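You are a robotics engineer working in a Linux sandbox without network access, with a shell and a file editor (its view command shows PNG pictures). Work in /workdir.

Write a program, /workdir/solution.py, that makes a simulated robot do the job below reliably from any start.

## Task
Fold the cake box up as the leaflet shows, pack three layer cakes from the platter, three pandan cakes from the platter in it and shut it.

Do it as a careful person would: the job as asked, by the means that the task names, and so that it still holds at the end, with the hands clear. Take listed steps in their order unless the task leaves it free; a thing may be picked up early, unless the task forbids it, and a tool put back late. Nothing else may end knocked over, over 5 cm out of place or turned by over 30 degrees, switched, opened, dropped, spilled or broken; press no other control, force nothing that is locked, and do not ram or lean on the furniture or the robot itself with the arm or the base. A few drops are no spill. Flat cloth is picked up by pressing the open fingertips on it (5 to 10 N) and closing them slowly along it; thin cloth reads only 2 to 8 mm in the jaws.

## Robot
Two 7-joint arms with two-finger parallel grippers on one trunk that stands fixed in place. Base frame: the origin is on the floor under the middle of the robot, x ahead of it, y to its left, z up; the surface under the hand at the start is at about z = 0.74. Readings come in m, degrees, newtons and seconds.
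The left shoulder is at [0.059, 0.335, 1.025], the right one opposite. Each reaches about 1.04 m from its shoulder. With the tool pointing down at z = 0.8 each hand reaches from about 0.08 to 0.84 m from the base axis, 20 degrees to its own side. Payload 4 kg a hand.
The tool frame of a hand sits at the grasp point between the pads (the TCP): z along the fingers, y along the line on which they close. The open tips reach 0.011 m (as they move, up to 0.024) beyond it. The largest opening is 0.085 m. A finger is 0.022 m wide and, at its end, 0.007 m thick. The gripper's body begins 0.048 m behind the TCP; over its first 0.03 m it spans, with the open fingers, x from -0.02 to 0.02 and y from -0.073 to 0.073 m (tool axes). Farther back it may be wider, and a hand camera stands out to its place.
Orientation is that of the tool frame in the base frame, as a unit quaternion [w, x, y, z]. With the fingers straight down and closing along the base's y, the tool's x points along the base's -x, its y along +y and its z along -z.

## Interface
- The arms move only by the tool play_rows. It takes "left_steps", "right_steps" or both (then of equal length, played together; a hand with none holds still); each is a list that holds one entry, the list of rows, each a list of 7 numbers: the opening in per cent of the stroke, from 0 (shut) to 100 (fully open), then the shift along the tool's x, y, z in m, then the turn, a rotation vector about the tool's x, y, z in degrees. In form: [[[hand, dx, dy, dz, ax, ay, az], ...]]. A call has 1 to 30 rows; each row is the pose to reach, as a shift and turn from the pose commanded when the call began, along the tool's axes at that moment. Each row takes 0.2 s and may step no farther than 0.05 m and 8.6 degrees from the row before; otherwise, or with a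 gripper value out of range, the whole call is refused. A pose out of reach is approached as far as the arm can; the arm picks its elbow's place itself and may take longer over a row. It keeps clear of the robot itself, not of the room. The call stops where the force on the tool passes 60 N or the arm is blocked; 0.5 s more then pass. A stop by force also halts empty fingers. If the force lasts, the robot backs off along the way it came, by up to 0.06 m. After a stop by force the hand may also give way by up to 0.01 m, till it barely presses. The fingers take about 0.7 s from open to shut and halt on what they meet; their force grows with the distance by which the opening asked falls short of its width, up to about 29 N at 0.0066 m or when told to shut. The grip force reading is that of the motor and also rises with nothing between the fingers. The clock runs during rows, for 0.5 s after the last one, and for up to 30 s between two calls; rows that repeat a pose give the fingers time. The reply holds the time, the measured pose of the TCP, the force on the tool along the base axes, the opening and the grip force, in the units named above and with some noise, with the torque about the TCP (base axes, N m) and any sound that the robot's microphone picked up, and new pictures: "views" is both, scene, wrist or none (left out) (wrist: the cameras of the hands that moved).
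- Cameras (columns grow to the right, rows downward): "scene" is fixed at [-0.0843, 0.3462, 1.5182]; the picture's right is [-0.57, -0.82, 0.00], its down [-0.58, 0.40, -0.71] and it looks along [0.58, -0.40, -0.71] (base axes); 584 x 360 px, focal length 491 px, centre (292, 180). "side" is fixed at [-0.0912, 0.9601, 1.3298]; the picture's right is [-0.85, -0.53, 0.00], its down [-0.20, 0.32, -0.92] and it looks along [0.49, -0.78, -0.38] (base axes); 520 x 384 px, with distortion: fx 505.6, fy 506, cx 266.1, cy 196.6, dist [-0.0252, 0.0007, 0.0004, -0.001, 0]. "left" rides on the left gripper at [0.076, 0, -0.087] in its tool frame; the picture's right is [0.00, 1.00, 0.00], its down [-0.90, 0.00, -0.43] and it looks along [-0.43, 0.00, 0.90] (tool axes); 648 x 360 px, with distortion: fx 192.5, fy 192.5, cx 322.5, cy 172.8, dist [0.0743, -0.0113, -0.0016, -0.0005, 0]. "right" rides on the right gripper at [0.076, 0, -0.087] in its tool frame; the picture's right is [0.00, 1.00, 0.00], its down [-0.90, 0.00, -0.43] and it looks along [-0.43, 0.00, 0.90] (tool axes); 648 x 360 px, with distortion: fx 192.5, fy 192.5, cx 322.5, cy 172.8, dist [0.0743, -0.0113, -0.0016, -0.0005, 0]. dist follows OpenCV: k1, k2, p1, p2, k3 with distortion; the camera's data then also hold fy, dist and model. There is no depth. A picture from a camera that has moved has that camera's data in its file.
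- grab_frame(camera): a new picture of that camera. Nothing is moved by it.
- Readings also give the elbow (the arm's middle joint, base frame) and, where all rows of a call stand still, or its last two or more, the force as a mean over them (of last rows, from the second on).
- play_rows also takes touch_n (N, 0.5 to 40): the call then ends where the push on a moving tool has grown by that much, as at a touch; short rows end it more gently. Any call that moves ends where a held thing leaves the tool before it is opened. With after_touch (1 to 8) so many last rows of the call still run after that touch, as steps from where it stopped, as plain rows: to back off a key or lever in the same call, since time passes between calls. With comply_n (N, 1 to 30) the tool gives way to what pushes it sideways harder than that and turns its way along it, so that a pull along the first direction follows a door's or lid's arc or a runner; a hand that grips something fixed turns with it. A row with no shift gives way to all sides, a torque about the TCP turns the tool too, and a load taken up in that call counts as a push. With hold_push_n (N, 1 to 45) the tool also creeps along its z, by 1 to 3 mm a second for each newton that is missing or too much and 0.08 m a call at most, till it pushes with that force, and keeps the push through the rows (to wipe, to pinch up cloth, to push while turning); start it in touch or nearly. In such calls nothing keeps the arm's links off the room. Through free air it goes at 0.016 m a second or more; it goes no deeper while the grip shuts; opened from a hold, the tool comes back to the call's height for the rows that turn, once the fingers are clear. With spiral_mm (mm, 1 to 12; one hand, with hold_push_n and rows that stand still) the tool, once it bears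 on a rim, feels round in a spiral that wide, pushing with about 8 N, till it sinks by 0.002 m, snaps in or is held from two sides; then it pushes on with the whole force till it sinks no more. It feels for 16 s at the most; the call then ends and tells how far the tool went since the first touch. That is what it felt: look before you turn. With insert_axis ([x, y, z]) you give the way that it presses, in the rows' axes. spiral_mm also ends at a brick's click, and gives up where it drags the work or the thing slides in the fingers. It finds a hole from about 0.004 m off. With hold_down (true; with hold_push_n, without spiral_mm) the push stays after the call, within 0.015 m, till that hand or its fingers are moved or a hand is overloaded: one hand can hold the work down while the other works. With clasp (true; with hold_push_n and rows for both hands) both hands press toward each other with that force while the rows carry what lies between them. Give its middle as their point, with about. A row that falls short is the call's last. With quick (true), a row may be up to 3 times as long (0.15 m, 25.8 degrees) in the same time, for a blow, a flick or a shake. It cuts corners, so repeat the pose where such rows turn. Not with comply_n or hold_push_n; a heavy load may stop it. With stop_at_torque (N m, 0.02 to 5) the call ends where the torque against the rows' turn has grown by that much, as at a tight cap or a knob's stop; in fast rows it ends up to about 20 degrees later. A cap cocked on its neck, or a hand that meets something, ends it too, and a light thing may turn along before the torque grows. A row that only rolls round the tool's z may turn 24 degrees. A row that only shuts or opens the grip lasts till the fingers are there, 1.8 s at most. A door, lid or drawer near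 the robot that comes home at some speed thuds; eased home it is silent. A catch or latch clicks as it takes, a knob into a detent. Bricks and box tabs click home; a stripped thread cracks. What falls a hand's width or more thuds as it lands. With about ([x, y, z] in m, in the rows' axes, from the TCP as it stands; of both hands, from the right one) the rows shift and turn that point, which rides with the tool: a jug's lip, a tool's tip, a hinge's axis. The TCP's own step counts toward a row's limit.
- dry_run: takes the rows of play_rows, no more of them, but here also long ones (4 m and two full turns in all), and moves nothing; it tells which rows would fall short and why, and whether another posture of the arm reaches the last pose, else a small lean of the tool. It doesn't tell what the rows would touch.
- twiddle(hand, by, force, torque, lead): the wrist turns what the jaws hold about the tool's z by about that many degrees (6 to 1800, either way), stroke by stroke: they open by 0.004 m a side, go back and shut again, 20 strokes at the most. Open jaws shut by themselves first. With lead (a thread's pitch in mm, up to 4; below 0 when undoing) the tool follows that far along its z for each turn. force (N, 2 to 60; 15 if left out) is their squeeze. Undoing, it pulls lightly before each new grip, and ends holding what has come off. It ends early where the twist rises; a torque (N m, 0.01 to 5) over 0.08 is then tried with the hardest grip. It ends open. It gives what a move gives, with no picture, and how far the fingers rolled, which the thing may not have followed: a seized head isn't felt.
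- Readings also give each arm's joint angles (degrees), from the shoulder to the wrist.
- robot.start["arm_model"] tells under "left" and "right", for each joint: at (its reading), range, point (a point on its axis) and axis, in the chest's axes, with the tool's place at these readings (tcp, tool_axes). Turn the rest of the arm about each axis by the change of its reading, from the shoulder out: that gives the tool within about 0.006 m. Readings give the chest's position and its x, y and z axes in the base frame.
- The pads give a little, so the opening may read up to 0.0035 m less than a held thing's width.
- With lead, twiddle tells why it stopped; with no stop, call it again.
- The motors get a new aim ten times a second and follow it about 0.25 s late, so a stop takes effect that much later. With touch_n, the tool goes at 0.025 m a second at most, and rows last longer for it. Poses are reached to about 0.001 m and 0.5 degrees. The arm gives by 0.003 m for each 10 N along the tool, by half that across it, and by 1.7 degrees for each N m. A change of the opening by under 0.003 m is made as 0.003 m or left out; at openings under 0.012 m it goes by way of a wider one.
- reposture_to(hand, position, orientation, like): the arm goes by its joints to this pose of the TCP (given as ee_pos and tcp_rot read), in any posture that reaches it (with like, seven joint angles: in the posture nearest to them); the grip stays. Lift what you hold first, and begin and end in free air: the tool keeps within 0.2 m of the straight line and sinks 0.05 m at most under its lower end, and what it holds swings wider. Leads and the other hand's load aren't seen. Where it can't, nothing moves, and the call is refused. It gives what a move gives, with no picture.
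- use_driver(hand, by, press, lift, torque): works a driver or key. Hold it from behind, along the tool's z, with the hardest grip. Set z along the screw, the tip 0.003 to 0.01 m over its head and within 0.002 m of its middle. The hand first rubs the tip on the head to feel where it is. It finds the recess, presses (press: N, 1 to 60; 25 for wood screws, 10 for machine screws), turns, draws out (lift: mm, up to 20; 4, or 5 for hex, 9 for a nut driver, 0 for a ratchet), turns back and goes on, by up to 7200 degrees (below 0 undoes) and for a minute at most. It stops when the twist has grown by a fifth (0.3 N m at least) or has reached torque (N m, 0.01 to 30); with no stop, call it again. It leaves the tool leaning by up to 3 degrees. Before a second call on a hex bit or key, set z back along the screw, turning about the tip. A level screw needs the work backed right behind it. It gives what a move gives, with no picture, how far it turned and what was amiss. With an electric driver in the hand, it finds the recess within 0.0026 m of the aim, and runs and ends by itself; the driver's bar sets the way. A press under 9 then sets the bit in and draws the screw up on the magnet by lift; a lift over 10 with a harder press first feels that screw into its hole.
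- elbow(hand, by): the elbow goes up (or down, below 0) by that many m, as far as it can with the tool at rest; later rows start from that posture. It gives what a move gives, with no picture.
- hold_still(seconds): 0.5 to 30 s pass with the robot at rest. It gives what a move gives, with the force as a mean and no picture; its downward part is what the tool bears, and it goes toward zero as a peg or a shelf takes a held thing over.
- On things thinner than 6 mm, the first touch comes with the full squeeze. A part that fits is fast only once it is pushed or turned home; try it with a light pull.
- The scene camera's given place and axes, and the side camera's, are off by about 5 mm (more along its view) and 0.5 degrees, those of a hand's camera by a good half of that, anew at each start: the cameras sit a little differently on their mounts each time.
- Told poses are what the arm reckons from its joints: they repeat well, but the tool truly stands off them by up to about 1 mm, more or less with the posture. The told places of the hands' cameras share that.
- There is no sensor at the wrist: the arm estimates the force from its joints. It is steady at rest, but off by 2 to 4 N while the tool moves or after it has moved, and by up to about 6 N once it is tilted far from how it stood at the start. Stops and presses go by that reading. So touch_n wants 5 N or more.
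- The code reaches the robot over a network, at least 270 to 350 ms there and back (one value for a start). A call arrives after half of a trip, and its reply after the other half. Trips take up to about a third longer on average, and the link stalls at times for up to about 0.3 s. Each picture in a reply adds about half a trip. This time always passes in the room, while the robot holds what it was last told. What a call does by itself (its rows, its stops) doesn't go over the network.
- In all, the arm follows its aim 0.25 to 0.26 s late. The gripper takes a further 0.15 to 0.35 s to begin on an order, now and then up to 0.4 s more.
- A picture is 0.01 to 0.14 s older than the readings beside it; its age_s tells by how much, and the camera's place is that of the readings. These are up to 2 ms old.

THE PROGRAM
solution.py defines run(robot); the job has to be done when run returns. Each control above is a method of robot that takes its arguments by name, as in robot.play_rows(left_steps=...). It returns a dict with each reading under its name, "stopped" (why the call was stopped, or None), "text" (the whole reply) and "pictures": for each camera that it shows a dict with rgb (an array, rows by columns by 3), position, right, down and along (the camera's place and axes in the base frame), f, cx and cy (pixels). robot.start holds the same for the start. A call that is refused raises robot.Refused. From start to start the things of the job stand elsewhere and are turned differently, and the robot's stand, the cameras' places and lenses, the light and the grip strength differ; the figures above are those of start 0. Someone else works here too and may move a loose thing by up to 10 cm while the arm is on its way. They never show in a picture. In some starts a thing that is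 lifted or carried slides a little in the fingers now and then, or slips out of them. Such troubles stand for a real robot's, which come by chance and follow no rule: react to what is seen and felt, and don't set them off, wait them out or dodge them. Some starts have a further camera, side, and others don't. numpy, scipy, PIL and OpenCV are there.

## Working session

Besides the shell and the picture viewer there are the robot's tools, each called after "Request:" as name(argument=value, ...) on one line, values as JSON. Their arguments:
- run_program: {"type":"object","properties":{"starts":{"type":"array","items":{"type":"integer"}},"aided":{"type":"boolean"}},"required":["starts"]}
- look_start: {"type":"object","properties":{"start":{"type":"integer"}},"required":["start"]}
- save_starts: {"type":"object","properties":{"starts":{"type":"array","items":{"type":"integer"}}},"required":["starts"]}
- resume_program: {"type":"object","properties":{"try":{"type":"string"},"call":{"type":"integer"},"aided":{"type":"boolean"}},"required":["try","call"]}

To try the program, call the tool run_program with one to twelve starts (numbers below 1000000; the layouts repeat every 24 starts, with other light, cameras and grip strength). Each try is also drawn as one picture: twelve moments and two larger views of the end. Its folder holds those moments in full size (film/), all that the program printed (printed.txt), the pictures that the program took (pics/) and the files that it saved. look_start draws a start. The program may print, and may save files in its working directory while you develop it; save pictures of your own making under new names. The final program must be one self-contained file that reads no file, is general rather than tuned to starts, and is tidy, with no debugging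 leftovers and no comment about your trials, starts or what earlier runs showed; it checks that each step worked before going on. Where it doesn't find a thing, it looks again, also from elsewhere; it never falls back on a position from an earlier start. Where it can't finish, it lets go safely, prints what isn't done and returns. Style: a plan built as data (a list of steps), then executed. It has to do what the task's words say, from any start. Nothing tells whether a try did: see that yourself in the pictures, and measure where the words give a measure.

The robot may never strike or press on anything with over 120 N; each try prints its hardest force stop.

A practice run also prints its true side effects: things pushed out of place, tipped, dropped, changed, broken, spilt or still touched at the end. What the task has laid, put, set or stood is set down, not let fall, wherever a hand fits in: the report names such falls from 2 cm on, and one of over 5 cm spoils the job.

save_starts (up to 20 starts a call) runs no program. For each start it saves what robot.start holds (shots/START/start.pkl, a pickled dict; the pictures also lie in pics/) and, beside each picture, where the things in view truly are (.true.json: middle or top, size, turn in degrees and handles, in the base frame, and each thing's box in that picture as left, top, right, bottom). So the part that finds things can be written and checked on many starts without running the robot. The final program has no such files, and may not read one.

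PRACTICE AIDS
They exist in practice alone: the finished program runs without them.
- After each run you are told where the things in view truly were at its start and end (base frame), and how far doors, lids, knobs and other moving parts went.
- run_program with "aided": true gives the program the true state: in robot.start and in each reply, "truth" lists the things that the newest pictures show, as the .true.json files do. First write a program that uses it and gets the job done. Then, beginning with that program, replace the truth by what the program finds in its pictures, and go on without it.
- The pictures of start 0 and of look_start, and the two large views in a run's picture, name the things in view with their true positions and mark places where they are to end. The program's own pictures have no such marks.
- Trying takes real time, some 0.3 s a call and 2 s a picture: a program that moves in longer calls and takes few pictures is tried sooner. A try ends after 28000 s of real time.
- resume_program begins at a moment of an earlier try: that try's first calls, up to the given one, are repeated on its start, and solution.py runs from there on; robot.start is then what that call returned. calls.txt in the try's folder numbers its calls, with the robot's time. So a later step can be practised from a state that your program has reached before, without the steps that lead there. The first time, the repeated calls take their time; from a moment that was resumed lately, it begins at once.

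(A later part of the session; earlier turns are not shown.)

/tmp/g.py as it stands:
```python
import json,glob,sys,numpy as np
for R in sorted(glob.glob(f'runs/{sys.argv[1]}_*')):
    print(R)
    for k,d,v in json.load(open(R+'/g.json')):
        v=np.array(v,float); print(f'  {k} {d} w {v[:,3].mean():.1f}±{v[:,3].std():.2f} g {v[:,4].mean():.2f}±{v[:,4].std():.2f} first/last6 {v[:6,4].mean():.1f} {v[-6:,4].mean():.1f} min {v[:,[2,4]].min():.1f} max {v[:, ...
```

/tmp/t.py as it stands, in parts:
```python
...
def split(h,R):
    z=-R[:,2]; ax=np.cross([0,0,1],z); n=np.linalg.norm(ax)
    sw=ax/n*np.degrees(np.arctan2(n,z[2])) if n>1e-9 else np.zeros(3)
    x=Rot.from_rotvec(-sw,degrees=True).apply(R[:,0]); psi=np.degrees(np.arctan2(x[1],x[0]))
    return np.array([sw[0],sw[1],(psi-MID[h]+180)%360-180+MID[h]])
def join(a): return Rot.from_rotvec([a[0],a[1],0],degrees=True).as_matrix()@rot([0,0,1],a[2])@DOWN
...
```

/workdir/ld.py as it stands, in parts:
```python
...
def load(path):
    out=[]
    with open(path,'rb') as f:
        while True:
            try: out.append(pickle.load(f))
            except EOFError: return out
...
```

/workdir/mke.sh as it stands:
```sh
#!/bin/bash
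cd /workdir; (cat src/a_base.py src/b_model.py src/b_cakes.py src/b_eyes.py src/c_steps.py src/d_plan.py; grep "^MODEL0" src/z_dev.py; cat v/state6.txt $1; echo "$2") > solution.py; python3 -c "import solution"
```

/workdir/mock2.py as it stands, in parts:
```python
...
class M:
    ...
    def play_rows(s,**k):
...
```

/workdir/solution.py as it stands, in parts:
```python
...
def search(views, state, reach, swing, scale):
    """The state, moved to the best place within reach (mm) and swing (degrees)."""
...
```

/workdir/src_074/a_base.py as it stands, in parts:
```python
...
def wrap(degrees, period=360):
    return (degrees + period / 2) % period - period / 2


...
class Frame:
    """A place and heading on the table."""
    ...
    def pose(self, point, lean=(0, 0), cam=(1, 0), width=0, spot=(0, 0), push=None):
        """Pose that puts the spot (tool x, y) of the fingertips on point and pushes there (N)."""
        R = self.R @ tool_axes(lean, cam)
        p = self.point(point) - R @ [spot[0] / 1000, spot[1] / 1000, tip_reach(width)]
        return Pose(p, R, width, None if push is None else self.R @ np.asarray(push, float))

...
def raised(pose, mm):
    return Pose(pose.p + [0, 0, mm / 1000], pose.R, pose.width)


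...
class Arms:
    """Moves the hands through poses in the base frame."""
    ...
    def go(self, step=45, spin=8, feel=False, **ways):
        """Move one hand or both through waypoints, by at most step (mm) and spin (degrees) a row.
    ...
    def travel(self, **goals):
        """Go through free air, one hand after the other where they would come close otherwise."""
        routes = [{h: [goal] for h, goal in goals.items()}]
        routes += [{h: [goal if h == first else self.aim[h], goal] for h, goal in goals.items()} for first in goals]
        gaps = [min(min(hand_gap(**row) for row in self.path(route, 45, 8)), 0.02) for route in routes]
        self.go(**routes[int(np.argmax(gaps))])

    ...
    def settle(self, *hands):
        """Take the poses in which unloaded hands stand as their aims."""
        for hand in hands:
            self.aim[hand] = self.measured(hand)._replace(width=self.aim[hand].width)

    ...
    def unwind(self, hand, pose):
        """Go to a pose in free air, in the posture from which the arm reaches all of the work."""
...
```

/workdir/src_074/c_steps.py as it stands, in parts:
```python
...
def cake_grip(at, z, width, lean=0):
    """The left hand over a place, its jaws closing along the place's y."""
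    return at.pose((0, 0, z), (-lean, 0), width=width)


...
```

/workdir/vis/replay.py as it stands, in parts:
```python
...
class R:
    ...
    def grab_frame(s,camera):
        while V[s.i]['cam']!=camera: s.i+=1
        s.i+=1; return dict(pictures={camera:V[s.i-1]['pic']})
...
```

```bash
cd /workdir; python3 - <<'E'
import pickle
f=open('runs/074_start2/log.pkl','rb')
while True:
    try: n,r=pickle.load(f)
    except EOFError: break
    if n in (467,468,469,470):
        print(n,r['clock'],r['left_ee_pos'],r['left_wrist_force'],r['left_ft_torque'],r['left_width'],r['left_gripper_force'])
        if n==468: print(r['text'][:900]); print([t for t in r['truth'] if t['name']=='layer cake'])
E
for s in 0 2 3 4 7 9 10 13 16 19 21 22; do grep "close_on.*left the tool" runs/074_start$s/log.txt | sed "s/^/$s: /" | sed 's/(.*t0)//; s/(left hand).*//' | cut -c1-110; done; sed -n 1,14p runs/075_start0/calls.txt | cut -c1-220
```

```text
467 918.2 [0.5312, 0.1153, 0.7792] [1.6, 0.5, -0.6] [-0.21, 0.18, 0.05] 0.0445 0.0
468 920.3 [0.5313, 0.1151, 0.7772] [1.5, 0.3, -0.9] [-0.15, 0.17, 0.0] 0.0288 0.1
clock: 920.3
left_ee_pos: [0.5313, 0.1151, 0.7772]
left_tcp_rot: [-0.001, 0.761, -0.649, 0.0]
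left_wrist_force: [1.5, 0.3, -0.9]
left_ft_torque: [-0.15, 0.17, 0.0]
left_width: 0.0288
left_gripper_force: 0.1
left_joint angles: [6.9, 50.6, -30.1, 90.0, 31.7, 48.1, 31.4]
left_elbow: [0.382, 0.2969, 1.2941]
right_ee_pos: [0.4603, -0.2112, 0.9993]
right_tcp_rot: [-0.001, 1.0, -0.001, 0.002]
right_wrist_force: [-1.2, -0.2, 0.3]
right_ft_torque: [0.13, -0.27, 0.1]
right_width: 0.0
right_gripper_force: 24.9
right_joint angles: [13.6, 17.4, -3.6, 94.7, 1.1, 67.7, -17.5]
right_elbow: [0.1829, -0.306, 1.4259]
left joints allow a turn about the tool's z of: [170.0, -280.0]
chest position: [-0.0003, -0.0, 1.025]
chest axes: [[1.0, 0.0, 0.0], [0.0, 1.0, 0.0], [0.0, 0.0, 1.0]]
stopped in row 5 (left hand): the held thing left the tool; the commanded pose is now the measured one
[{'name': 'layer cake', 'centre': [0.486, -0.027, 0.754], 'size': [0.042, 0.03, 0.022], 'yaw': 0.0, 'tilt': 0, 'foot_top_z': [0.743, 0.765]}, {'name': 'layer cake', 'centre': [0.433, -0.028, 0.754], 'size': [0.042, 0.03, 0.022], 'yaw': -180.0, 'tilt': 0, 'foot_top_z': [0.743, 0.765]}, {'name': 'layer cake', 'centre': [0.531, 0.115, 0.755], 'size': [0.042, 0.03, 0.022], 'yaw': 99.0, 'tilt': 0, 'foot_top_z': [0.744, 0.766]}]
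469 921.3 [0.5314, 0.1151, 0.7774] [1.4, 0.4, -0.9] [-0.15, 0.18, -0.01] 0.0288 0.0
470 922.9 [0.532, 0.1148, 0.8385] [1.8, 0.4, -1.3] [-0.01, 0.37, 0.24] 0.0288 0.0
0: 376 close_on:1106    cake[  1.  -1. -21.] t0 w38.0 g0.7 stopped in row 5 
0: 393 close_on:1106    cake[  1.  -2. -22.] t0 w28.1 g0.0 stopped in row 5 
2: 354 close_on:1106    cake[  0.   1. -22.] t0 w28.8 g0.1 stopped in row 5 
2: 468 close_on:1106    cake[ -0.  -0. -22.] t0 w28.8 g0.1 stopped in row 5 
3: 506 close_on:1106    cake[  0.   1. -21.] t0 w37.6 g1.4 stopped in row 5 
3: 538 close_on:1106    cake[  0.   2. -21.] t0 w38.0 g1.3 stopped in row 5 
3: 573 close_on:1106    cake[  0.  -5. -22.] t74 w37.6 g1.8 stopped in row 5 
3: 608 close_on:1106    cake[  0.   2. -21.] t0 w38.0 g0.1 stopped in row 5 
4: 374 close_on:1106    cake[  1.  -2. -18.] t13 w28.8 g1.6 stopped in row 5 
4: 499 close_on:1106    cake[ -0.  -0. -22.] t0 w38.1 g1.7 stopped in row 5 
4: 515 close_on:1106    cake[ -3.  -1. -22.] t75 w38.1 g2.2 stopped in row 5 
7: 373 close_on:1106    cake[  0.   3. -22.] t180 w28.4 g0.0 stopped in row 5 
7: 390 close_on:1106    cake[ -1.   2. -22.] t0 w28.7 g0.7 stopped in row 5 
7: 410 close_on:1106    cake[ -0.   1. -18.] t14 w28.7 g1.7 stopped in row 5 
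7: 449 close_on:1106    cake[  0.   0. -14.] t4 w28.7 g1.5 stopped in row 5 
7: 531 close_on:1106    cake[ -0.   1. -14.] t180 w38.0 g1.4 stopped in row 5 
7: 583 close_on:1106    cake[  1.   2. -14.] t180 w38.0 g0.2 stopped in row 5 
7: 628 close_on:1106    cake[  0.   1. -21.] t0 w38.0 g1.2 stopped in row 5 
10: 505 close_on:1106    cake[  1.  -6. -17.] t74 w37.7 g1.4 stopped in row 5 
10: 547 close_on:1106    cake[  0.  -2. -21.] t0 w37.7 g1.6 stopped in row 5 
13: 475 close_on:1106    cake[  2.   1. -27.] t0 w26.9 g2.4 stopped in row 5 
13: 597 close_on:1106    cake[  1.  -0. -18.] t180 w37.8 g0.1 stopped in row 5 
16: 555 close_on:1106    cake[  0.   5. -25.] t0 w38.0 g1.6 stopped in row 5 
16: 626 close_on:1106    cake[ -1.   2. -22.] t0 w38.0 g1.8 stopped in row 5 
16: 646 close_on:1106    cake[ -1.   6. -26.] t0 w37.6 g1.0 stopped in row 5 
19: 439 close_on:1106    cake[ -3.  -5. -15.] t5 w28.9 g2.7 stopped in row 5 
19: 456 close_on:1106    cake[ -1.   1. -22.] t0 w28.5 g0.1 stopped in row 5 
19: 471 close_on:1106    cake[  3.  -1. -30.] t90 w40.6 g1.6 stopped in row 5 
19: 514 close_on:1106    cake[ -0.  -1. -20.] t0 w40.2 g0.0 stopped in row 5 
19: 529 close_on:1106    cake[  0.   4. -19.] t75 w37.8 g1.5 stopped in row 5 
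19: 584 close_on:1106    cake[ -1.  -2. -19.] t180 w37.8 g1.6 stopped in row 5 
19: 609 close_on:1106    cake[ -1.  -2. -20.] t0 w37.8 g0.3 stopped in row 5 
19: 627 close_on:1106    cake[ -1.   1. -21.] t0 w37.8 g1.1 stopped in row 5 
19: 667 close_on:1106    cake[  1.   1. -25.] t0 w47.2 g0.4 stopped in row 5 
21: 371 close_on:1106    cake[ -3.   0. -16.] t11 w40.7 g1.5 stopped in row 5 
21: 423 close_on:1106    cake[  2.   4. -35.] t90 w28.8 g0.1 stopped in row 5 
22: 509 close_on:1106    cake[ -2.  -2. -23.] t74 w38.1 g1.8 stopped in row 5 
22: 534 close_on:1106    cake[  1.   3. -21.] t0 w38.1 g1.0 stopped in row 5 
22: 552 close_on:1106    cake[ -0.   2. -22.] t0 w38.4 g1.4 stopped in row 5 
22: 587 close_on:1106    cake[  5.  -5. -22.] t73 w37.8 g1.5 stopped in row 5 
22: 609 close_on:1106    cake[ -0.   1. -22.] t0 w38.1 g1.2 stopped in row 5 
1 1.5 s reposture_to
2 3.7 s reposture_to
3 4.1 s grab_frame
4 7.8 s play_rows
5 8.8 s play_rows
6 10.9 s play_rows
7 12.1 s play_rows
8 13.6 s play_rows
9 15.8 s play_rows
10 17.4 s play_rows
11 19.8 s play_rows
12 21.3 s play_rows
13 24.0 s play_rows
14 25.3 s play_rows
```

```bash
cd /workdir; ls runs/*/g.json; cat v/g.py; sed -n '/def light_opening/,/^def pack/p' src_068/c_steps.py; grep -n LIGHT_GRIP src_068/c_steps.py | head -2
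```

```text
runs/058_start1/g.json
runs/058_start21/g.json
runs/059_start1/g.json
runs/059_start21/g.json
runs/059_start3/g.json
runs/059_start4/g.json
runs/060_start1/g.json
runs/060_start3/g.json
runs/061_start1/g.json
runs/061_start21/g.json
runs/061_start3/g.json
runs/061_start4/g.json
runs/062_start1/g.json
runs/062_start4/g.json
runs/063_start1/g.json
runs/063_start12/g.json
runs/063_start21/g.json
runs/063_start4/g.json
runs/064_start1/g.json
runs/064_start12/g.json
runs/064_start21/g.json
runs/064_start4/g.json
runs/064_start7/g.json
runs/072_start6/g.json
runs/073_start6/g.json
runs/075_start0/g.json
runs/075_start16/g.json
runs/075_start2/g.json
runs/075_start21/g.json
runs/075_start4/g.json
runs/075_start9/g.json
import json,sys,glob,collections
G=collections.defaultdict(list)
for r in json.load(open(glob.glob(f'/workdir/runs/{sys.argv[1]}_*')[0]+'/g.json')): G[str(r[0])].append(r)
for k,v in G.items():
    print(k,len(v),'hard',sum(max(r[3],r[6])>5 for r in v),'stops',sum(bool(r[4] or r[7]) for r in v))
    for i in (2,5): print('   ',sorted(collections.Counter(r[i] for r in v).items()),'g mean %.1f max %.1f'%(sum(r[i+1] for r in v)/len(v),max(r[i+1] for r in v)))
def light_opening(arms, pose, nominal):
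    """An opening near nominal that the jaws reach in full, found by trying it in free air.

    The jaws halt on a coarse grid, and they squeeze hard if they halt short of the opening asked.
    """
    opening = nominal
    for _ in range(8):
        arms.go(left=[pose, pose._replace(width=opening)])
        halt = arms.measured('left').width
        if halt < opening - 0.1:
            break
        opening = nominal + wrap(halt + 0.3 - nominal, JAW_GRID)
    arms.go(left=pose)
    return opening


def hover_over(job, cake):
    """Go down to just above a cake, following it till it is seen to lie still."""
    arms, width = job.arms, CAKE_SIZE[cake.kind][1]
    for _ in range(6):
        at = grip_place(cake, job.obstacles(cake))[0]
        arms.travel(left=cake_grip(at, 100, width + 14))
        arms.go(left=cake_grip(at, 62 if job.near_box(cake, 45) else 45, width + 14))
        before, cake = cake, job.cake_near(cake)
        if cake.at.off(before.at)[0] < 4.5 and abs(wrap(cake.at.yaw - before.at.yaw, 180)) < 10:
            return cake
    raise Trouble(f'the {cake.kind} cake does not lie still')


def pack_cake(seat, job, attempt):
8:LIGHT_GRIP, JAW_GRID = {'layer': 28.6, 'pandan': 37.9}, 1.15
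327:    grip = light_opening(arms, above, LIGHT_GRIP[seat.kind])
```

```bash
cd /workdir; python3 v/g.py 072; tail -22 runs/072_start6/solution.py | cut -c1-200 | grep -v "^MODEL0\|^STATE"; python3 v/g.py 073; tail -1 runs/073_start6/solution.py; echo; grep -c "left the tool" runs/06[5-8]_start*/log.txt | awk -F: '{s+=$2;n++} END{print s,n}';  grep -h "pack_cake.*left the tool" runs/06[5-8]_start*/log.txt | sed 's/(.*t0)//; s/(left hand).*//' | cut -c1-110 | head -20
```

```text
one 30 hard 30 stops 30
    [(1.3, 1), (1.4, 4), (1.5, 8), (1.7, 1), (1.8, 1), (3.2, 3), (3.3, 7), (3.4, 2), (3.5, 2), (4.2, 1)] g mean 38.1 max 38.7
    [('', 30)] g mean 38.5 max 38.7
rows 30 hard 30 stops 30
    [(2.1, 1), (2.2, 7), (2.3, 17), (2.4, 1), (2.5, 2), (2.7, 1), (3.0, 1)] g mean 38.4 max 38.7
    [('', 30)] g mean 38.4 max 38.7
    arms.aim['left']=arms.aim['left']._replace(width=28.25)
    arms.go(step=20,left=raised(arms.aim['left'],-61)); arms.go(left=arms.aim['left']._replace(width=40)); arms.go(left=raised(arms.aim['left'],90))
    T=robot.grab_frame(camera='scene')['truth']
    P=[t['centre'] for t in T if t['name']=='pandan cake']
    def rd(): r=arms.reply; return [round(r['left_width']*1000,1),r['left_gripper_force'],'S'*bool(r['stopped'])]
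    for c,style in zip(P,STYLES):
        at=Frame(c[0],c[1],-45)
        arms.travel(left=cake_grip(at,100,54)); arms.go(left=cake_grip(at,13,38)._replace(width=54)); low=cake_grip(at,13,38)
        if style=='crush':
            arms.go(left=[low._replace(width=0)]*5); out.append([style,rd()])
        else:
          for k in range(N):
            w=52+rng.uniform(0,3); a=ASK
            arms.go(left=low._replace(width=w)); rec=[style,rd()[0]]; t=arms.reply['clock']
            if style=='one': arms.go(left=low._replace(width=a))
            if style=='rows': arms.go(left=[raised(low,0.5)._replace(width=a)]+[low._replace(width=a+0.6)]*4)
            rec+=[round(arms.reply['clock']-t,1),*rd()]
            arms.go(left=[raised(arms.aim['left'],0.5),arms.aim['left']]); rec+=rd()
            out.append(rec)
        arms.go(left=low._replace(width=54)); arms.go(left=cake_grip(at,100,54))
    json.dump(out,open('g.json','w'))
STYLES=['one','rows','crush'];N=30;ASK=37.9
[37.3, 0.6] 40 hard 0 stops 0
    [(36.9, 20), (37.2, 1), (37.5, 7), (38.1, 9), (38.4, 2), (39.3, 1)] g mean 1.2 max 2.3
    [(36.9, 20), (37.2, 1), (37.5, 7), (38.1, 8), (38.4, 1), (38.7, 2), (39.3, 1)] g mean 1.1 max 2.0
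[37.3, 0] 30 hard 0 stops 0
    [(36.9, 1), (37.5, 13), (38.1, 8), (38.4, 8)] g mean 0.9 max 2.3
    [(36.9, 1), (37.5, 9), (38.1, 12), (38.4, 8)] g mean 0.8 max 1.7
[37.3, 1.2] 40 hard 0 stops 0
    [(37.5, 11), (38.1, 10), (38.4, 4), (38.7, 1), (39.6, 13), (39.9, 1)] g mean 0.5 max 1.3
    [(37.5, 11), (38.1, 9), (38.4, 5), (39.3, 1), (39.6, 13), (39.9, 1)] g mean 0.5 max 1.4
[28.0, 0.6] 30 hard 0 stops 0
    [(27.6, 6), (27.9, 4), (28.5, 13), (28.8, 3), (29.1, 3), (29.7, 1)] g mean 1.5 max 2.3
    [(27.6, 6), (27.9, 4), (28.5, 13), (28.8, 3), (29.1, 3), (29.7, 1)] g mean 1.5 max 2.3
[28.0, 1.2] 30 hard 0 stops 0
    [(27.6, 1), (27.9, 6), (28.5, 13), (28.8, 5), (29.1, 2), (29.7, 1), (30.0, 1), (30.3, 1)] g mean 1.2 max 2.0
    [(27.6, 1), (27.9, 6), (28.5, 13), (28.8, 5), (29.1, 2), (30.0, 2), (30.3, 1)] g mean 1.2 max 2.4
STYLES=[(37.3,0.6,40),(37.3,0,30),(37.3,1.2,40),(28.0,0.6,30),(28.0,1.2,30)]

199 26
361 pack_cake:1076    cake[ -0.  -0. -24.] t0 w28.1 g1.1 stopped in row 1 
426 pack_cake:1066    cake[  1.  -1. -21.] t0 w31.7 g0.1 stopped in row 1 
450 pack_cake:1076    cake[ -0.  -0. -21.] t0 w38.4 g1.2 stopped in row 1 
401 pack_cake:1066    cake[ -1.  -0. -22.] t0 w29.1 g0.1 stopped in row 1 Traceback (most recent call last):
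  File "/workdir/v/g.py", line 5, in <module>
    print(k,len(v),'hard',sum(max(r[3],r[6])>5 for r in v),'stops',sum(bool(r[4] or r[7]) for r in v))
                          ~~~^^^^^^^^^^^^^^^^^^^^^^^^^^^^^
  File "/workdir/v/g.py", line 5, in <genexpr>
    print(k,len(v),'hard',sum(max(r[3],r[6])>5 for r in v),'stops',sum(bool(r[4] or r[7]) for r in v))
                                  ~^^^
IndexError: list index out of range
```

```bash
cd /workdir; python3 - <<'E'
import json
G=json.load(open('runs/072_start6/g.json'))
for r in G[:30]: print(*r[1:],end=' | ')
print()
E
for r in 061 062 063 064; do echo "== $r"; sed -n '/^def run(robot):/,$p' runs/${r}_start4/solution.py | awk '/^def run/{n++} n==2' | grep -v "^MODEL0\|^STATE" | grep -n "go(\|play_rows\|for " | cut -c1-170; done
```

```text
54.3 3.3 38.4 0.4  38.4 0.0  | 55.2 3.3 38.4 0.9  38.4 0.7  | 52.5 3.5 38.7 0.3  38.7 0.0  | 54.3 1.8 38.4 1.0  38.1 0.4  | 52.8 1.5 38.7 0.5  38.4 0.8  | 53.1 1.4 36.3 14.7  38.7 0.1  | 54.9 1.7 38.4 0.9  38.4 0.7  | 53.1 3.4 38.7 0.5  38.7 0.7  | 53.7 1.5 38.4 1.1  38.4 0.6  | 51.9 3.3 38.4 0.6  38.4 0.5  | 54.3 3.3 38.7 0.8  38.7 1.1  | 53.7 1.5 38.4 1.5  38.4 1.0  | 53.1 1.5 35.1 12.7  38.7 0.1  | 54.9 1.4 38.4 1.2  38.4 0.6  | 53.1 3.5 38.4 0.1  38.4 0.4  | 53.1 3.2 38.4 0.7  38.4 1.0  | 52.5 4.2 38.4 1.3  38.4 0.7  | 53.1 1.4 36.3 15.2  38.4 1.1  | 52.5 3.3 38.4 0.8  38.4 0.0  | 53.1 3.2 38.4 0.4  38.4 0.7  | 54.3 3.4 38.7 0.0  38.7 0.1  | 52.8 1.4 38.4 0.4  38.4 0.9  | 54.0 3.2 38.7 0.4  38.7 0.7  | 55.5 1.5 35.1 12.5  38.7 0.4  | 54.9 1.5 38.4 0.8  38.4 1.1  | 54.0 3.3 38.7 0.6  38.7 0.8  | 53.7 1.5 38.4 0.4  38.1 0.5  | 52.8 1.5 38.4 0.9  38.4 0.3  | 51.9 1.3 38.7 0.7  38.4 0.5  | 55.5 3.3 38.7 0.2  38.7 0.3  | 
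== 061
3:    SPY=Spy(robot); names=[s.name for s in PLAN]
== 062
== 063
3:    SPY=Spy(robot); names=[s.name for s in PLAN]
== 064
3:    SPY=Spy(robot); names=[s.name for s in PLAN]
```

```bash
cd /workdir; python3 - <<'E'
import re,glob,collections
for run in ('065','066','067','068'):
  L=collections.defaultdict(list)
  for f in sorted(glob.glob(f'runs/{run}_start*/log.txt')):
    lines=open(f).read().split('\n')
    for i,l in enumerate(lines):
        m=re.search(r'pack_cake.*cake\[.*?(-?\d+)\.\] t\d+ w([\d.]+) g([\d.]+)',l); p=re.search(r'pack_cake.*cake\[.*?(-?\d+)\.\] t\d+ w([\d.]+) g([\d.]+)',lines[i-1])
        if m and p and float(p.group(2))-float(m.group(2))>5 and int(m.group(1))>-30:
            w,g=float(m.group(2)),float(m.group(3)); L['l' if w<33 else 'p'].append((w,g))
  for k,v in L.items(): print(run,k,len(v),'w',sorted(collections.Counter(round(w*2)/2 for w,g in v).items()),'g',sorted(g for w,g in v)[:5],sorted(g for w,g in v)[-4:])
E
for r in 062 063 064; do echo "== $r"; tail -25 runs/${r}_start4/solution.py | grep -v "^MODEL0\|^STATE" | cut -c1-170 | sed -n '/^def run/,$p' | head -24; done 2>/dev/null | head -60; ls e_*.py
```

```text
065 l 34 w [(28.0, 2), (28.5, 9), (29.0, 16), (29.5, 4), (30.0, 2), (31.5, 1)] g [0.1, 0.1, 0.3, 0.3, 0.6] [1.3, 1.4, 1.6, 1.8]
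065 p 33 w [(37.5, 1), (38.0, 12), (38.5, 17), (39.0, 3)] g [0.5, 0.7, 0.7, 0.7, 0.8] [1.6, 1.7, 1.8, 2.1]
068 l 42 w [(28.5, 7), (29.0, 26), (29.5, 8), (30.0, 1)] g [0.1, 0.3, 0.5, 0.7, 0.8] [1.4, 1.4, 1.4, 1.7]
068 p 33 w [(38.0, 12), (38.5, 19), (39.0, 1), (39.5, 1)] g [0.1, 0.2, 0.3, 0.6, 0.7] [1.7, 1.8, 1.9, 1.9]
== 062
def run(robot):
    out=[]
    def play(*ws): return round(robot.play_rows(left_steps=[[[w/0.85,0,0,0,0,0,0] for w in ws]])['left_width']*1000,1)
    for a0,W in((27,44),(36.6,54)):
        for k in range(4):
            if k<2: play(85,W)
            else: robot.play_rows(left_steps=[[[w/0.85,0,0,0.002*(i%2),0,0,0] for i,w in enumerate((50,40,36,32,28,28))]])
            out.append([a0,k,[play(W,a0+0.1*i) for i in list(range(18))+list(range(17,-1,-1))]])
        out.append([a0,'anchor',[(play(85,W),play(a0+0.5)) for i in range(8)]])
        out.append([a0,'anchor0',[(play(0,W),play(a0+0.5)) for i in range(8)]])
    json.dump(out,open('g.json','w'))
== 063
def run(robot):
    global SPY
    SPY=Spy(robot); job=Job(SPY); job.eyes.survey(job); job.look(); arms=job.arms; out=[]
    def play(*rows): 
        r=robot.play_rows(left_steps=[[[w/0.85,0,0,z/1000,0,0,0] for w,z in rows]]); return r
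    for kind in('layer','pandan'):
        for cake,d in zip([c for c in job.cakes if c.kind==kind],(0.1,0.2,0.3)):
            width=CAKE_SIZE[kind][1]; a0={'layer':27.6,'pandan':37}[kind]; rec=[]; W=width+14
            at=grip_place(cake,job.obstacles(cake))
            arms.travel(left=cake_grip(at,100,W)); P=cake_grip(at,13,width-3)._replace(width=W)
            arms.go(step=20,left=P); t=0
            for k in range(14):
                r=play((W,0),(W,-15),(W,-30),(W,-30),(a0,-30)); r0=r['left_width']*1000
                a=next((a for a in r0+np.arange(0.75,0,-0.2) if play((W,0),(a,0))['left_width']*1000<r0+0.7),r0)-d
                r=play((W,0),(W,15),(W,30),(W,30)); t=r['clock']; e=r['left_width']*1000-W
                r=play((a,0))
                rec.append([round(v,2) for v in (a-r0,e,r['left_width']*1000-a,r['left_gripper_force'],r['clock']-t,bool(r['stopped']),r0)])
                if r['stopped']: robot.hold_still(seconds=0.5)
            play((W,0)); arms.go(left=cake_grip(at,100,W)); out.append([kind,d,rec])
    json.dump(out,open('g.json','w'))
== 064
e_drop.py
e_slip.py
e_sq.py
e_sq2.py
e_w.py
```

```bash
cd /workdir; python3 - <<'E'
import json
G=json.load(open('runs/062_start4/g.json'))
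for r in G[:6]: print(r[0],r[1],*[x if not isinstance(x,list) else x[1] for x in r[2]])
for s in (1,12,21,4):
  for k,d,rec in json.load(open(f'runs/063_start{s}/g.json'))[:3:2]:
    print(s,k,d,' '.join('%.1f/%.1f/%.1f%s'%(r[2],r[3],r[4],'S'*r[5]) for r in rec[:10]))
E
sed -n '/^def run(robot):/,$p' runs/064_start4/solution.py | grep -v "^MODEL0\|^STATE" | tail -22 | cut -c1-170; python3 - <<'E'
import json
for s in (1,12,21,4,7):
  G=json.load(open(f'/workdir/runs/064_start{s}/g.json'))
  print(s,str(G[0])[:420])
E
```

```text
27 0 27.3 27.3 27.6 27.6 27.6 27.6 27.6 27.6 27.6 27.6 28.5 28.5 28.5 28.5 28.5 28.5 28.5 28.5 28.5 28.5 28.5 28.5 28.5 28.5 28.5 27.9 27.9 27.6 27.6 27.6 27.9 27.6 27.6 26.7 26.7 26.7
27 1 27.3 26.7 26.7 27.3 27.3 27.3 27.9 27.9 27.6 27.6 28.5 28.5 28.5 28.5 28.5 28.8 28.8 28.8 28.8 28.8 28.8 28.8 27.9 27.9 27.9 27.9 27.9 27.6 27.6 27.9 27.9 27.3 26.7 26.7 26.7 26.7
27 2 27.3 27.3 27.3 27.3 27.6 27.6 27.6 27.6 27.9 27.9 27.9 27.9 27.9 27.9 28.5 28.5 27.9 29.1 29.1 27.9 27.9 28.5 28.5 28.8 27.6 27.6 27.6 27.6 27.6 27.6 27.6 27.6 27.6 27.3 27.3 27.3
27 3 26.7 27.6 27.6 27.6 27.6 27.6 27.6 27.6 27.9 27.9 27.9 27.6 28.8 28.8 28.8 28.8 28.5 28.5 28.5 28.5 28.5 28.5 28.5 28.5 28.5 27.6 27.6 27.6 27.6 27.6 27.6 27.6 27.6 27.6 27.6 27.6
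27 anchor 27.3 27.3 27.9 27.3 27.6 27.3 27.6 27.6
27 anchor0 27.6 27.6 27.6 27.6 27.9 27.6 27.9 27.9
1 layer 0.1 0.6/0.8/1.5 0.1/1.2/1.7 0.3/2.1/1.5 0.2/1.0/1.5 0.6/1.7/1.4 0.6/0.7/1.5 0.1/1.4/1.5 0.2/1.0/1.5 0.6/1.9/1.4 0.6/0.7/1.4
1 layer 0.3 0.1/2.2/1.5 -1.1/2.9/1.7 0.7/1.1/1.5 0.2/1.2/1.5 0.6/1.9/1.6 -1.2/3.0/1.7 0.1/0.3/1.5 -1.2/3.1/1.5 0.3/1.7/1.6 0.3/1.4/1.4
12 layer 0.1 0.3/2.1/1.5 0.1/1.1/1.6 0.3/1.2/1.5 0.1/1.3/1.4 0.2/1.2/1.5 0.6/1.8/1.5 0.6/0.7/1.4 0.3/1.7/1.4 0.6/0.9/1.4 0.6/2.2/1.4
12 layer 0.3 0.2/1.1/1.5 0.8/2.1/1.5 0.2/1.2/1.6 0.7/1.5/1.7 0.3/0.8/1.6 0.3/1.8/1.4 0.2/1.2/1.5 -0.1/2.7/1.4 -0.5/2.9/1.4 0.1/2.3/1.4
21 layer 0.1 0.2/1.5/1.5 0.6/1.3/1.4 0.2/0.9/1.6 0.6/1.7/1.5 0.1/1.1/1.5 0.6/1.0/1.6 0.1/1.2/1.6 0.6/1.0/1.4 0.2/1.0/1.5 0.6/1.9/1.6
21 layer 0.3 0.1/1.0/1.4 0.7/2.0/1.4 0.1/1.4/1.4 -0.3/2.9/1.4 -1.1/3.0/1.4 0.3/1.0/1.4 0.7/1.1/1.5 0.3/1.0/1.8 0.8/1.1/1.5 0.1/0.1/2.1S
4 layer 0.1 0.1/2.0/1.5 0.1/1.4/1.5 0.1/1.5/1.5 0.3/0.8/1.4 0.6/1.4/1.6 0.1/1.2/1.4 0.2/1.5/1.3 0.3/1.2/1.4 0.9/1.5/1.7 0.3/0.5/1.4
4 layer 0.3 0.5/0.8/1.4 0.7/1.5/1.4 0.6/1.9/1.5 -0.6/2.8/1.6 0.6/1.5/1.4 0.2/2.7/1.7 0.3/1.8/1.4 0.6/1.8/1.4 0.6/2.1/1.5 -0.5/3.7/1.9
    C=[(0,0.0,16),(0.7,0.0,16),(0.7,0.1,16),(0,0.05,5.5),(0.7,0.05,5),(1.2,0.05,16)]; n=0
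    for kind in('layer','pandan'):
        for cake in [c for c in job.cakes if c.kind==kind]:
            width=CAKE_SIZE[kind][1]
            at=grip_place(cake,job.obstacles(cake))
            arms.travel(left=cake_grip(at,100,width+14)); P=cake_grip(at,13,width-3)._replace(width=width+14)
            arms.go(step=20,left=P); t=0
            for k in range(18):
                n+=1; light,d,gap=C[n%6]; a0={'layer':27.6,'pandan':37}[kind]+light; W=a0+gap
                r=play((W,0),(W,-15),(W,-30),(W,-30),(a0,-30)); r0=r['left_width']*1000
                a=next((a for a in r0+np.arange(0.8,0,-0.15) if play((W,0),(a,0))['left_width']*1000<r0+0.5),r0)-d
                r=play((W,0),(W,15),(W,30),(W,30)); t=r['clock']
                r=play((a,0)); rec=[kind,n%6]+[round(v,2) for v in (a,r0,r['left_width']*1000,r['left_gripper_force'],r['clock']-t,bool(r['stopped']))]
                bad=r['stopped'] or r['left_gripper_force']>6 or rec[6]>2.0 or abs(rec[4]-a)>2
                if not bad:
                    r=play((a,-3),(a,-6)); z=[t['centre'][2] for t in r['truth'] if t['name'].endswith(' cake') and np.hypot(*(np.array(t['centre'])-r['left_ee_pos'])[:2]
                    rec+=[round((z[0]-0.755)*1000) if z else -99,r['left_gripper_force']]
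                    play((a,3),(a,6))
                out.append(rec)
                if bad: robot.hold_still(seconds=0.5); break
            play((width+14,0)); arms.go(left=cake_grip(at,100,width+14))
    json.dump(out,open('g.json','w'))
1 ['layer', 1, 28.6, 28.1, 28.7, 1.3, 1.4, 0, 6, 0.9]
12 ['layer', 1, 28.9, 28.4, 28.7, 0.9, 1.5, 0, 6, 0.5]
21 ['layer', 1, 29.15, 28.8, 29.2, 0.3, 1.6, 0, 6, 1.0]
4 ['layer', 1, 28.85, 28.5, 28.8, 1.3, 1.5, 0, 6, 1.0]
7 ['layer', 1, 28.6, 28.1, 28.7, 1.1, 1.5, 0, 6, 1.3]
```

```bash
cd /workdir; cat > e_w2.py <<'E'

import json
def run(robot):
    arms=Arms(robot); out=[]; rng=np.random.default_rng(int(robot.start['left_ee_pos'][0]*1e4))
    arms.unwind('left',Frame(0.45,0.17,180).pose((0,0,300)))
    arms.unwind('right',Frame(0.45,-0.3,180).pose((0,0,300)))
    T=robot.grab_frame(camera='scene')['truth']
    P=[t for k in ('layer','pandan') for t in T if t['name']==k+' cake']
    def rd(): r=arms.reply; return [round(r['left_width']*1000,1),r['left_gripper_force'],'S'*bool(r['stopped'])]
    for t,relief in zip(P,(0.7,1.0,1.4,0,0.7,1.2)):
        layer='layer' in t['name']; W=44 if layer else 54
        for _ in range(3):
            c=t['centre']; ease=np.degrees(np.arctan2(c[1]-0.335,c[0]-0.059))-80
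            at=Frame(c[0],c[1],ease+wrap(t['yaw']-ease,180) if layer else ease)
            arms.travel(left=cake_grip(at,60,W))
            t=min((u for u in robot.grab_frame(camera='scene')['truth'] if u['name']==t['name']),key=lambda u:np.hypot(u['centre'][0]-c[0],u['centre'][1]-c[1]))
            if np.hypot(t['centre'][0]-c[0],t['centre'][1]-c[1])<0.003: break
        for k in range(16):
            a=(27.4 if layer else 36.8)+rng.uniform(0,1.15); low=cake_grip(at,13,a)
            arms.go(left=low._replace(width=W+rng.uniform(-3,0)))
            rows=[raised(low,0.5*(i%2==0))._replace(width=a+relief*(i>0)) for i in range(10)]
            arms.reply=robot.play_rows(left_steps=arms.rows('left',rows)); arms.aim['left']=rows[-1]
            out.append([t['name'][0],relief,round(a,2),*rd()])
            if arms.reply['stopped']: arms.settle('left')
        arms.go(left=low._replace(width=W)); arms.go(left=cake_grip(at,60,W))
    json.dump(out,open('g.json','w'))
E
./mke.sh e_w2.py ""
```

```text
(no output)
```

Request:
run_program(starts=[0,2,19,21], aided=true)

```text
start 0: the program ran to its end; ended at 487 s after 223 calls; force stops 0; side effects: none; picture: runs/076_start0/film.png
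truly, at the start (base frame, m): cake box middle [0.507, -0.184, 0.741], turned -159.0 degrees; layer cake middle [0.502, 0.212, 0.755], turned -82.0 degrees; cake box inside top [0.507, -0.185, 0.743], turned -159.0 degrees; layer cake middle [0.363, 0.197, 0.755], turned -80.0 degrees; layer cake middle [0.433, 0.204, 0.755], turned -89.0 degrees; pandan cake middle [0.37, 0.127, 0.755], turned -84.0 degrees; pandan cake middle [0.51, 0.142, 0.755], turned 16.0 degrees; pandan cake middle [0.44, 0.135, 0.755], turned -34.0 degrees; platter middle [0.436, 0.171, 0.746], turned -84.0 degrees; cake box front wall middle [0.47, -0.089, 0.741], turned to -0.0 degrees (shut 90.0, open 0.0); cake box right front ear middle [0.362, -0.13, 0.741], turned to -0.0 degrees (shut 90.0, open 0.0); cake box wall top middle [0.46, -0.064, 0.741], turned to -0.0 degrees (shut 90.0, open 0.0); cake box right side middle [0.399, -0.226, 0.741], turned to 0.0 degrees (shut 90.0, open 0.0); cake box inner wall middle [0.45, -0.038, 0.741], turned to 0.0 degrees (shut 90.0, open 0.0); cake box left front ear middle [0.578, -0.046, 0.741], turned to -0.0 degrees (shut 90.0, open 0.0); cake box back wall middle [0.544, -0.278, 0.741], turned to -0.0 degrees (shut 90.0, open 0.0)
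truly, at the end (base frame, m): cake box middle [0.507, -0.184, 0.741], turned -159.0 degrees; layer cake middle [0.475, 0.199, 0.755], turned -80.0 degrees; cake box inside top [0.507, -0.185, 0.743], turned -159.0 degrees; layer cake middle [0.364, 0.197, 0.755], turned -80.0 degrees; layer cake middle [0.42, 0.204, 0.755], turned -90.0 degrees; pandan cake middle [0.371, 0.127, 0.755], turned -82.0 degrees; pandan cake middle [0.511, 0.142, 0.755], turned 17.0 degrees; pandan cake middle [0.441, 0.134, 0.755], turned -32.0 degrees; platter middle [0.436, 0.171, 0.746], turned -84.0 degrees; cake box inner wall middle [0.45, -0.038, 0.741], turned to 0.0 degrees (shut 90.0, open 0.0); cake box wall top middle [0.46, -0.064, 0.741], turned to -0.0 degrees (shut 90.0, open 0.0); cake box front wall middle [0.47, -0.089, 0.741], turned to -0.0 degrees (shut 90.0, open 0.0); cake box left front ear middle [0.578, -0.046, 0.741], turned to -0.0 degrees (shut 90.0, open 0.0); cake box right front ear middle [0.362, -0.13, 0.741], turned to -0.0 degrees (shut 90.0, open 0.0); cake box right back ear middle [0.435, -0.32, 0.741], turned to 0.0 degrees (shut 90.0, open 0.0); cake box right side middle [0.399, -0.226, 0.741], turned to 0.0 degrees (shut 90.0, open 0.0)
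truly, parts that move: cake box front wall turns from 90 (shut) to 0 (open) degrees: -0 at the start, -0 to -0 on the way, -0 at the end; cake box right front ear turns from 90 (shut) to 0 (open) degrees: -0 at the start, -0 to -0 on the way, -0 at the end; cake box wall top turns from 90 (shut) to 0 (open) degrees: -0 at the start, -0 to -0 on the way, -0 at the end; cake box right side turns from 90 (shut) to 0 (open) degrees: 0 at the start, 0 to 0 on the way, 0 at the end; cake box inner wall turns from 90 (shut) to 0 (open) degrees: 0 at the start, 0 to 0 on the way, 0 at the end; cake box left front ear turns from 90 (shut) to 0 (open) degrees: -0 at the start, -0 to -0 on the way, -0 at the end; cake box back wall turns from 90 (shut) to 0 (open) degrees: -0 at the start, -0 to -0 on the way, -0 at the end; cake box right back ear turns from 90 (shut) to 0 (open) degrees: 0 at the start, 0 to 0 on the way, 0 at the end

start 2: the program ran to its end; ended at 484 s after 219 calls; force stops 0; side effects: none; picture: runs/076_start2/film.png
truly, at the start (base frame, m): cake box middle [0.491, -0.181, 0.741], turned 171.0 degrees; layer cake middle [0.461, 0.109, 0.755], turned 89.0 degrees; cake box inside top [0.491, -0.182, 0.743], turned 171.0 degrees; layer cake middle [0.53, 0.115, 0.755], turned 98.0 degrees; layer cake middle [0.391, 0.104, 0.755], turned 96.0 degrees; pandan cake middle [0.525, 0.184, 0.755], turned 94.0 degrees; pandan cake middle [0.455, 0.179, 0.755], turned 144.0 degrees; pandan cake middle [0.385, 0.174, 0.755], turned -166.0 degrees; platter middle [0.458, 0.143, 0.746], turned 94.0 degrees; green napkin middle [0.638, 0.341, 0.755], its own corners [[0.609, 0.32, 0.741], [0.583, 0.35, 0.77], [0.576, 0.401, 0.743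], [0.734, 0.267, 0.741]], 29% lying open; cake box front wall middle [0.508, -0.081, 0.741], turned to -0.0 degrees (shut 90.0, open 0.0); cake box right front ear middle [0.393, -0.061, 0.741], turned to -0.0 degrees (shut 90.0, open 0.0); cake box right side middle [0.377, -0.162, 0.741], turned to 0.0 degrees (shut 90.0, open 0.0); cake box wall top middle [0.512, -0.053, 0.741], turned to -0.0 degrees (shut 90.0, open 0.0); cake box inner wall middle [0.516, -0.026, 0.741], turned to -0.0 degrees (shut 90.0, open 0.0); cake box back wall middle [0.475, -0.281, 0.741], turned to -0.0 degrees (shut 90.0, open 0.0)
truly, at the end (base frame, m): cake box middle [0.491, -0.181, 0.741], turned 171.0 degrees; layer cake middle [0.461, 0.109, 0.755], turned 89.0 degrees; cake box inside top [0.491, -0.182, 0.743], turned 171.0 degrees; layer cake middle [0.53, 0.115, 0.755], turned 98.0 degrees; layer cake middle [0.391, 0.104, 0.755], turned 96.0 degrees; pandan cake middle [0.525, 0.185, 0.755], turned 94.0 degrees; pandan cake middle [0.455, 0.179, 0.755], turned 145.0 degrees; pandan cake middle [0.384, 0.173, 0.755], turned -165.0 degrees; platter middle [0.458, 0.143, 0.746], turned 94.0 degrees; cake box right front ear middle [0.393, -0.061, 0.741], turned to -0.0 degrees (shut 90.0, open 0.0); cake box inner wall middle [0.516, -0.026, 0.741], turned to -0.0 degrees (shut 90.0, open 0.0); cake box wall top middle [0.512, -0.053, 0.741], turned to -0.0 degrees (shut 90.0, open 0.0); cake box front wall middle [0.508, -0.081, 0.741], turned to -0.0 degrees (shut 90.0, open 0.0); green napkin middle [0.638, 0.341, 0.755], its own corners [[0.609, 0.32, 0.741], [0.583, 0.35, 0.77], [0.576, 0.401, 0.743], [0.734, 0.267, 0.741]], 29% lying open; cake box back wall middle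 [0.475, -0.281, 0.741], turned to -0.0 degrees (shut 90.0, open 0.0); cake box lid middle [0.46, -0.375, 0.741], turned to 0.0 degrees (shut 90.0, open 0.0)
truly, parts that move: cake box front wall turns from 90 (shut) to 0 (open) degrees: -0 at the start, -0 to -0 on the way, -0 at the end; cake box right front ear turns from 90 (shut) to 0 (open) degrees: -0 at the start, -0 to -0 on the way, -0 at the end; cake box right side turns from 90 (shut) to 0 (open) degrees: 0 at the start, 0 to 0 on the way, 0 at the end; cake box wall top turns from 90 (shut) to 0 (open) degrees: -0 at the start, -0 to -0 on the way, -0 at the end; cake box inner wall turns from 90 (shut) to 0 (open) degrees: -0 at the start, -0 to -0 on the way, -0 at the end; cake box back wall turns from 90 (shut) to 0 (open) degrees: -0 at the start, -0 to -0 on the way, -0 at the end; cake box right back ear turns from 90 (shut) to 0 (open) degrees: 0 at the start, 0 to 0 on the way, 0 at the end; cake box lid turns from 90 (shut) to 0 (open) degrees: 0 at the start, 0 to 0 on the way, 0 at the end

start 19: the program ran to its end; ended at 499 s after 219 calls; force stops 0; side effects: none; picture: runs/076_start19/film.png
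truly, at the start (base frame, m): cake box middle [0.504, -0.165, 0.741], turned -170.0 degrees; layer cake middle [0.379, 0.296, 0.755], turned -40.0 degrees; cake box inside top [0.504, -0.167, 0.743], turned -170.0 degrees; layer cake middle [0.332, 0.244, 0.755], turned -47.0 degrees; layer cake middle [0.285, 0.192, 0.755], turned -38.0 degrees; pandan cake middle [0.337, 0.145, 0.755], turned -42.0 degrees; pandan cake middle [0.431, 0.249, 0.755], turned 58.0 degrees; pandan cake middle [0.384, 0.197, 0.755], turned 8.0 degrees; cake box front wall middle [0.486, -0.066, 0.741], turned to -0.0 degrees (shut 90.0, open 0.0); cake box wall top middle [0.481, -0.038, 0.741], turned to -0.0 degrees (shut 90.0, open 0.0); cake box left front ear middle [0.6, -0.043, 0.741], turned to -0.0 degrees (shut 90.0, open 0.0); cake box inner wall middle [0.476, -0.011, 0.741], turned to 0.0 degrees (shut 90.0, open 0.0); cake box left side middle [0.618, -0.144, 0.741], turned to 0.0 degrees (shut 90.0, open 0.0); cake box right front ear middle [0.371, -0.085, 0.741], turned to -0.0 degrees (shut 90.0, open 0.0); cake box right side middle [0.39, -0.186, 0.741], turned to 0.0 degrees (shut 90.0, open 0.0); cake box back wall middle [0.522, -0.265, 0.741], turned to -0.0 degrees (shut 90.0, open 0.0)
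truly, at the end (base frame, m): cake box middle [0.504, -0.165, 0.741], turned -170.0 degrees; layer cake middle [0.378, 0.295, 0.755], turned -40.0 degrees; cake box inside top [0.504, -0.167, 0.743], turned -170.0 degrees; layer cake middle [0.331, 0.243, 0.755], turned -47.0 degrees; layer cake middle [0.284, 0.191, 0.755], turned -38.0 degrees; pandan cake middle [0.337, 0.145, 0.755], turned -42.0 degrees; pandan cake middle [0.431, 0.249, 0.755], turned 56.0 degrees; pandan cake middle [0.384, 0.198, 0.755], turned 6.0 degrees; platter middle [0.357, 0.221, 0.746], turned -42.0 degrees; cake box inner wall middle [0.476, -0.011, 0.741], turned to 0.0 degrees (shut 90.0, open 0.0); cake box wall top middle [0.481, -0.038, 0.741], turned to -0.0 degrees (shut 90.0, open 0.0); cake box front wall middle [0.486, -0.066, 0.741], turned to -0.0 degrees (shut 90.0, open 0.0); cake box right front ear middle [0.371, -0.085, 0.741], turned to -0.0 degrees (shut 90.0, open 0.0); green napkin middle [0.638, 0.39, 0.755], its own corners [[0.609, 0.369, 0.741], [0.584, 0.4, 0.77], [0.576, 0.451, 0.743], [0.734, 0.316, 0.741]], 29% lying open; cake box right back ear middle [0.408, -0.285, 0.741], turned to 0.0 degrees (shut 90.0, open 0.0); cake box back wall middle [0.522, -0.265, 0.741], turned to -0.0 degrees (shut 90.0, open 0.0)
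truly, parts that move: cake box front wall turns from 90 (shut) to 0 (open) degrees: -0 at the start, -0 to -0 on the way, -0 at the end; cake box wall top turns from 90 (shut) to 0 (open) degrees: -0 at the start, -0 to -0 on the way, -0 at the end; cake box left front ear turns from 90 (shut) to 0 (open) degrees: -0 at the start, -0 to -0 on the way, -0 at the end; cake box inner wall turns from 90 (shut) to 0 (open) degrees: 0 at the start, 0 to 0 on the way, 0 at the end; cake box left side turns from 90 (shut) to 0 (open) degrees: 0 at the start, 0 to 0 on the way, 0 at the end; cake box right front ear turns from 90 (shut) to 0 (open) degrees: -0 at the start, -0 to -0 on the way, -0 at the end; cake box right side turns from 90 (shut) to 0 (open) degrees: 0 at the start, 0 to 0 on the way, 0 at the end; cake box back wall turns from 90 (shut) to 0 (open) degrees: -0 at the start, -0 to -0 on the way, -0 at the end

start 21: the program ran to its end; ended at 501 s after 219 calls; force stops 0; side effects: none; picture: runs/076_start21/film.png
truly, at the start (base frame, m): cake box middle [0.519, -0.319, 0.741], turned 168.0 degrees; layer cake middle [0.54, -0.07, 0.755], turned 115.0 degrees; cake box inside top [0.519, -0.321, 0.743], turned 168.0 degrees; layer cake middle [0.604, -0.042, 0.755], turned 108.0 degrees; layer cake middle [0.669, -0.014, 0.755], turned 117.0 degrees; pandan cake middle [0.577, 0.022, 0.755], turned 163.0 degrees; pandan cake middle [0.512, -0.005, 0.755], turned -147.0 degrees; pandan cake middle [0.641, 0.05, 0.755], turned 113.0 degrees; platter middle [0.591, -0.011, 0.746], turned 113.0 degrees; cake box front wall middle [0.541, -0.22, 0.741], turned to -0.0 degrees (shut 90.0, open 0.0); cake box left side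 middle [0.633, -0.344, 0.741], turned to 0.0 degrees (shut 90.0, open 0.0); cake box wall top middle [0.547, -0.193, 0.741], turned to -0.0 degrees (shut 90.0, open 0.0); cake box left front ear middle [0.655, -0.244, 0.741], turned to -0.0 degrees (shut 90.0, open 0.0); cake box back wall middle [0.498, -0.418, 0.741], turned to -0.0 degrees (shut 90.0, open 0.0); cake box inner wall middle [0.553, -0.166, 0.741], turned to -0.0 degrees (shut 90.0, open 0.0); cake box right side middle [0.406, -0.294, 0.741], turned to 0.0 degrees (shut 90.0, open 0.0)
truly, at the end (base frame, m): cake box middle [0.519, -0.319, 0.741], turned 168.0 degrees; layer cake middle [0.54, -0.071, 0.755], turned 115.0 degrees; cake box inside top [0.519, -0.321, 0.743], turned 168.0 degrees; layer cake middle [0.604, -0.043, 0.755], turned 108.0 degrees; layer cake middle [0.669, -0.015, 0.755], turned 117.0 degrees; pandan cake middle [0.577, 0.022, 0.755], turned 164.0 degrees; pandan cake middle [0.513, -0.006, 0.755], turned -148.0 degrees; pandan cake middle [0.641, 0.049, 0.755], turned 113.0 degrees; platter middle [0.591, -0.011, 0.746], turned 113.0 degrees; cake box inner wall middle [0.553, -0.166, 0.741], turned to -0.0 degrees (shut 90.0, open 0.0); green napkin middle [0.738, 0.291, 0.755], its own corners [[0.709, 0.27, 0.741], [0.683, 0.3, 0.77], [0.676, 0.351, 0.743], [0.834, 0.217, 0.741]], 29% lying open; cake box wall top middle [0.547, -0.193, 0.741], turned to -0.0 degrees (shut 90.0, open 0.0); cake box front wall middle [0.541, -0.22, 0.741], turned to -0.0 degrees (shut 90.0, open 0.0); cake box left front ear middle [0.655, -0.244, 0.741], turned to -0.0 degrees (shut 90.0, open 0.0); cake box right side middle [0.406, -0.294, 0.741], turned to 0.0 degrees (shut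 90.0, open 0.0); cake box right front ear middle [0.428, -0.194, 0.741], turned to -0.0 degrees (shut 90.0, open 0.0)
truly, parts that move: cake box front wall turns from 90 (shut) to 0 (open) degrees: -0 at the start, -0 to -0 on the way, -0 at the end; cake box left side turns from 90 (shut) to 0 (open) degrees: 0 at the start, 0 to 0 on the way, 0 at the end; cake box wall top turns from 90 (shut) to 0 (open) degrees: -0 at the start, -0 to -0 on the way, -0 at the end; cake box left front ear turns from 90 (shut) to 0 (open) degrees: -0 at the start, -0 to -0 on the way, -0 at the end; cake box back wall turns from 90 (shut) to 0 (open) degrees: -0 at the start, -0 to -0 on the way, -0 at the end; cake box inner wall turns from 90 (shut) to 0 (open) degrees: -0 at the start, -0 to -0 on the way, -0 at the end; cake box right side turns from 90 (shut) to 0 (open) degrees: 0 at the start, 0 to 0 on the way, 0 at the end; cake box left back ear turns from 90 (shut) to 0 (open) degrees: 0 at the start, 0 to 0 on the way, 0 at the end
```

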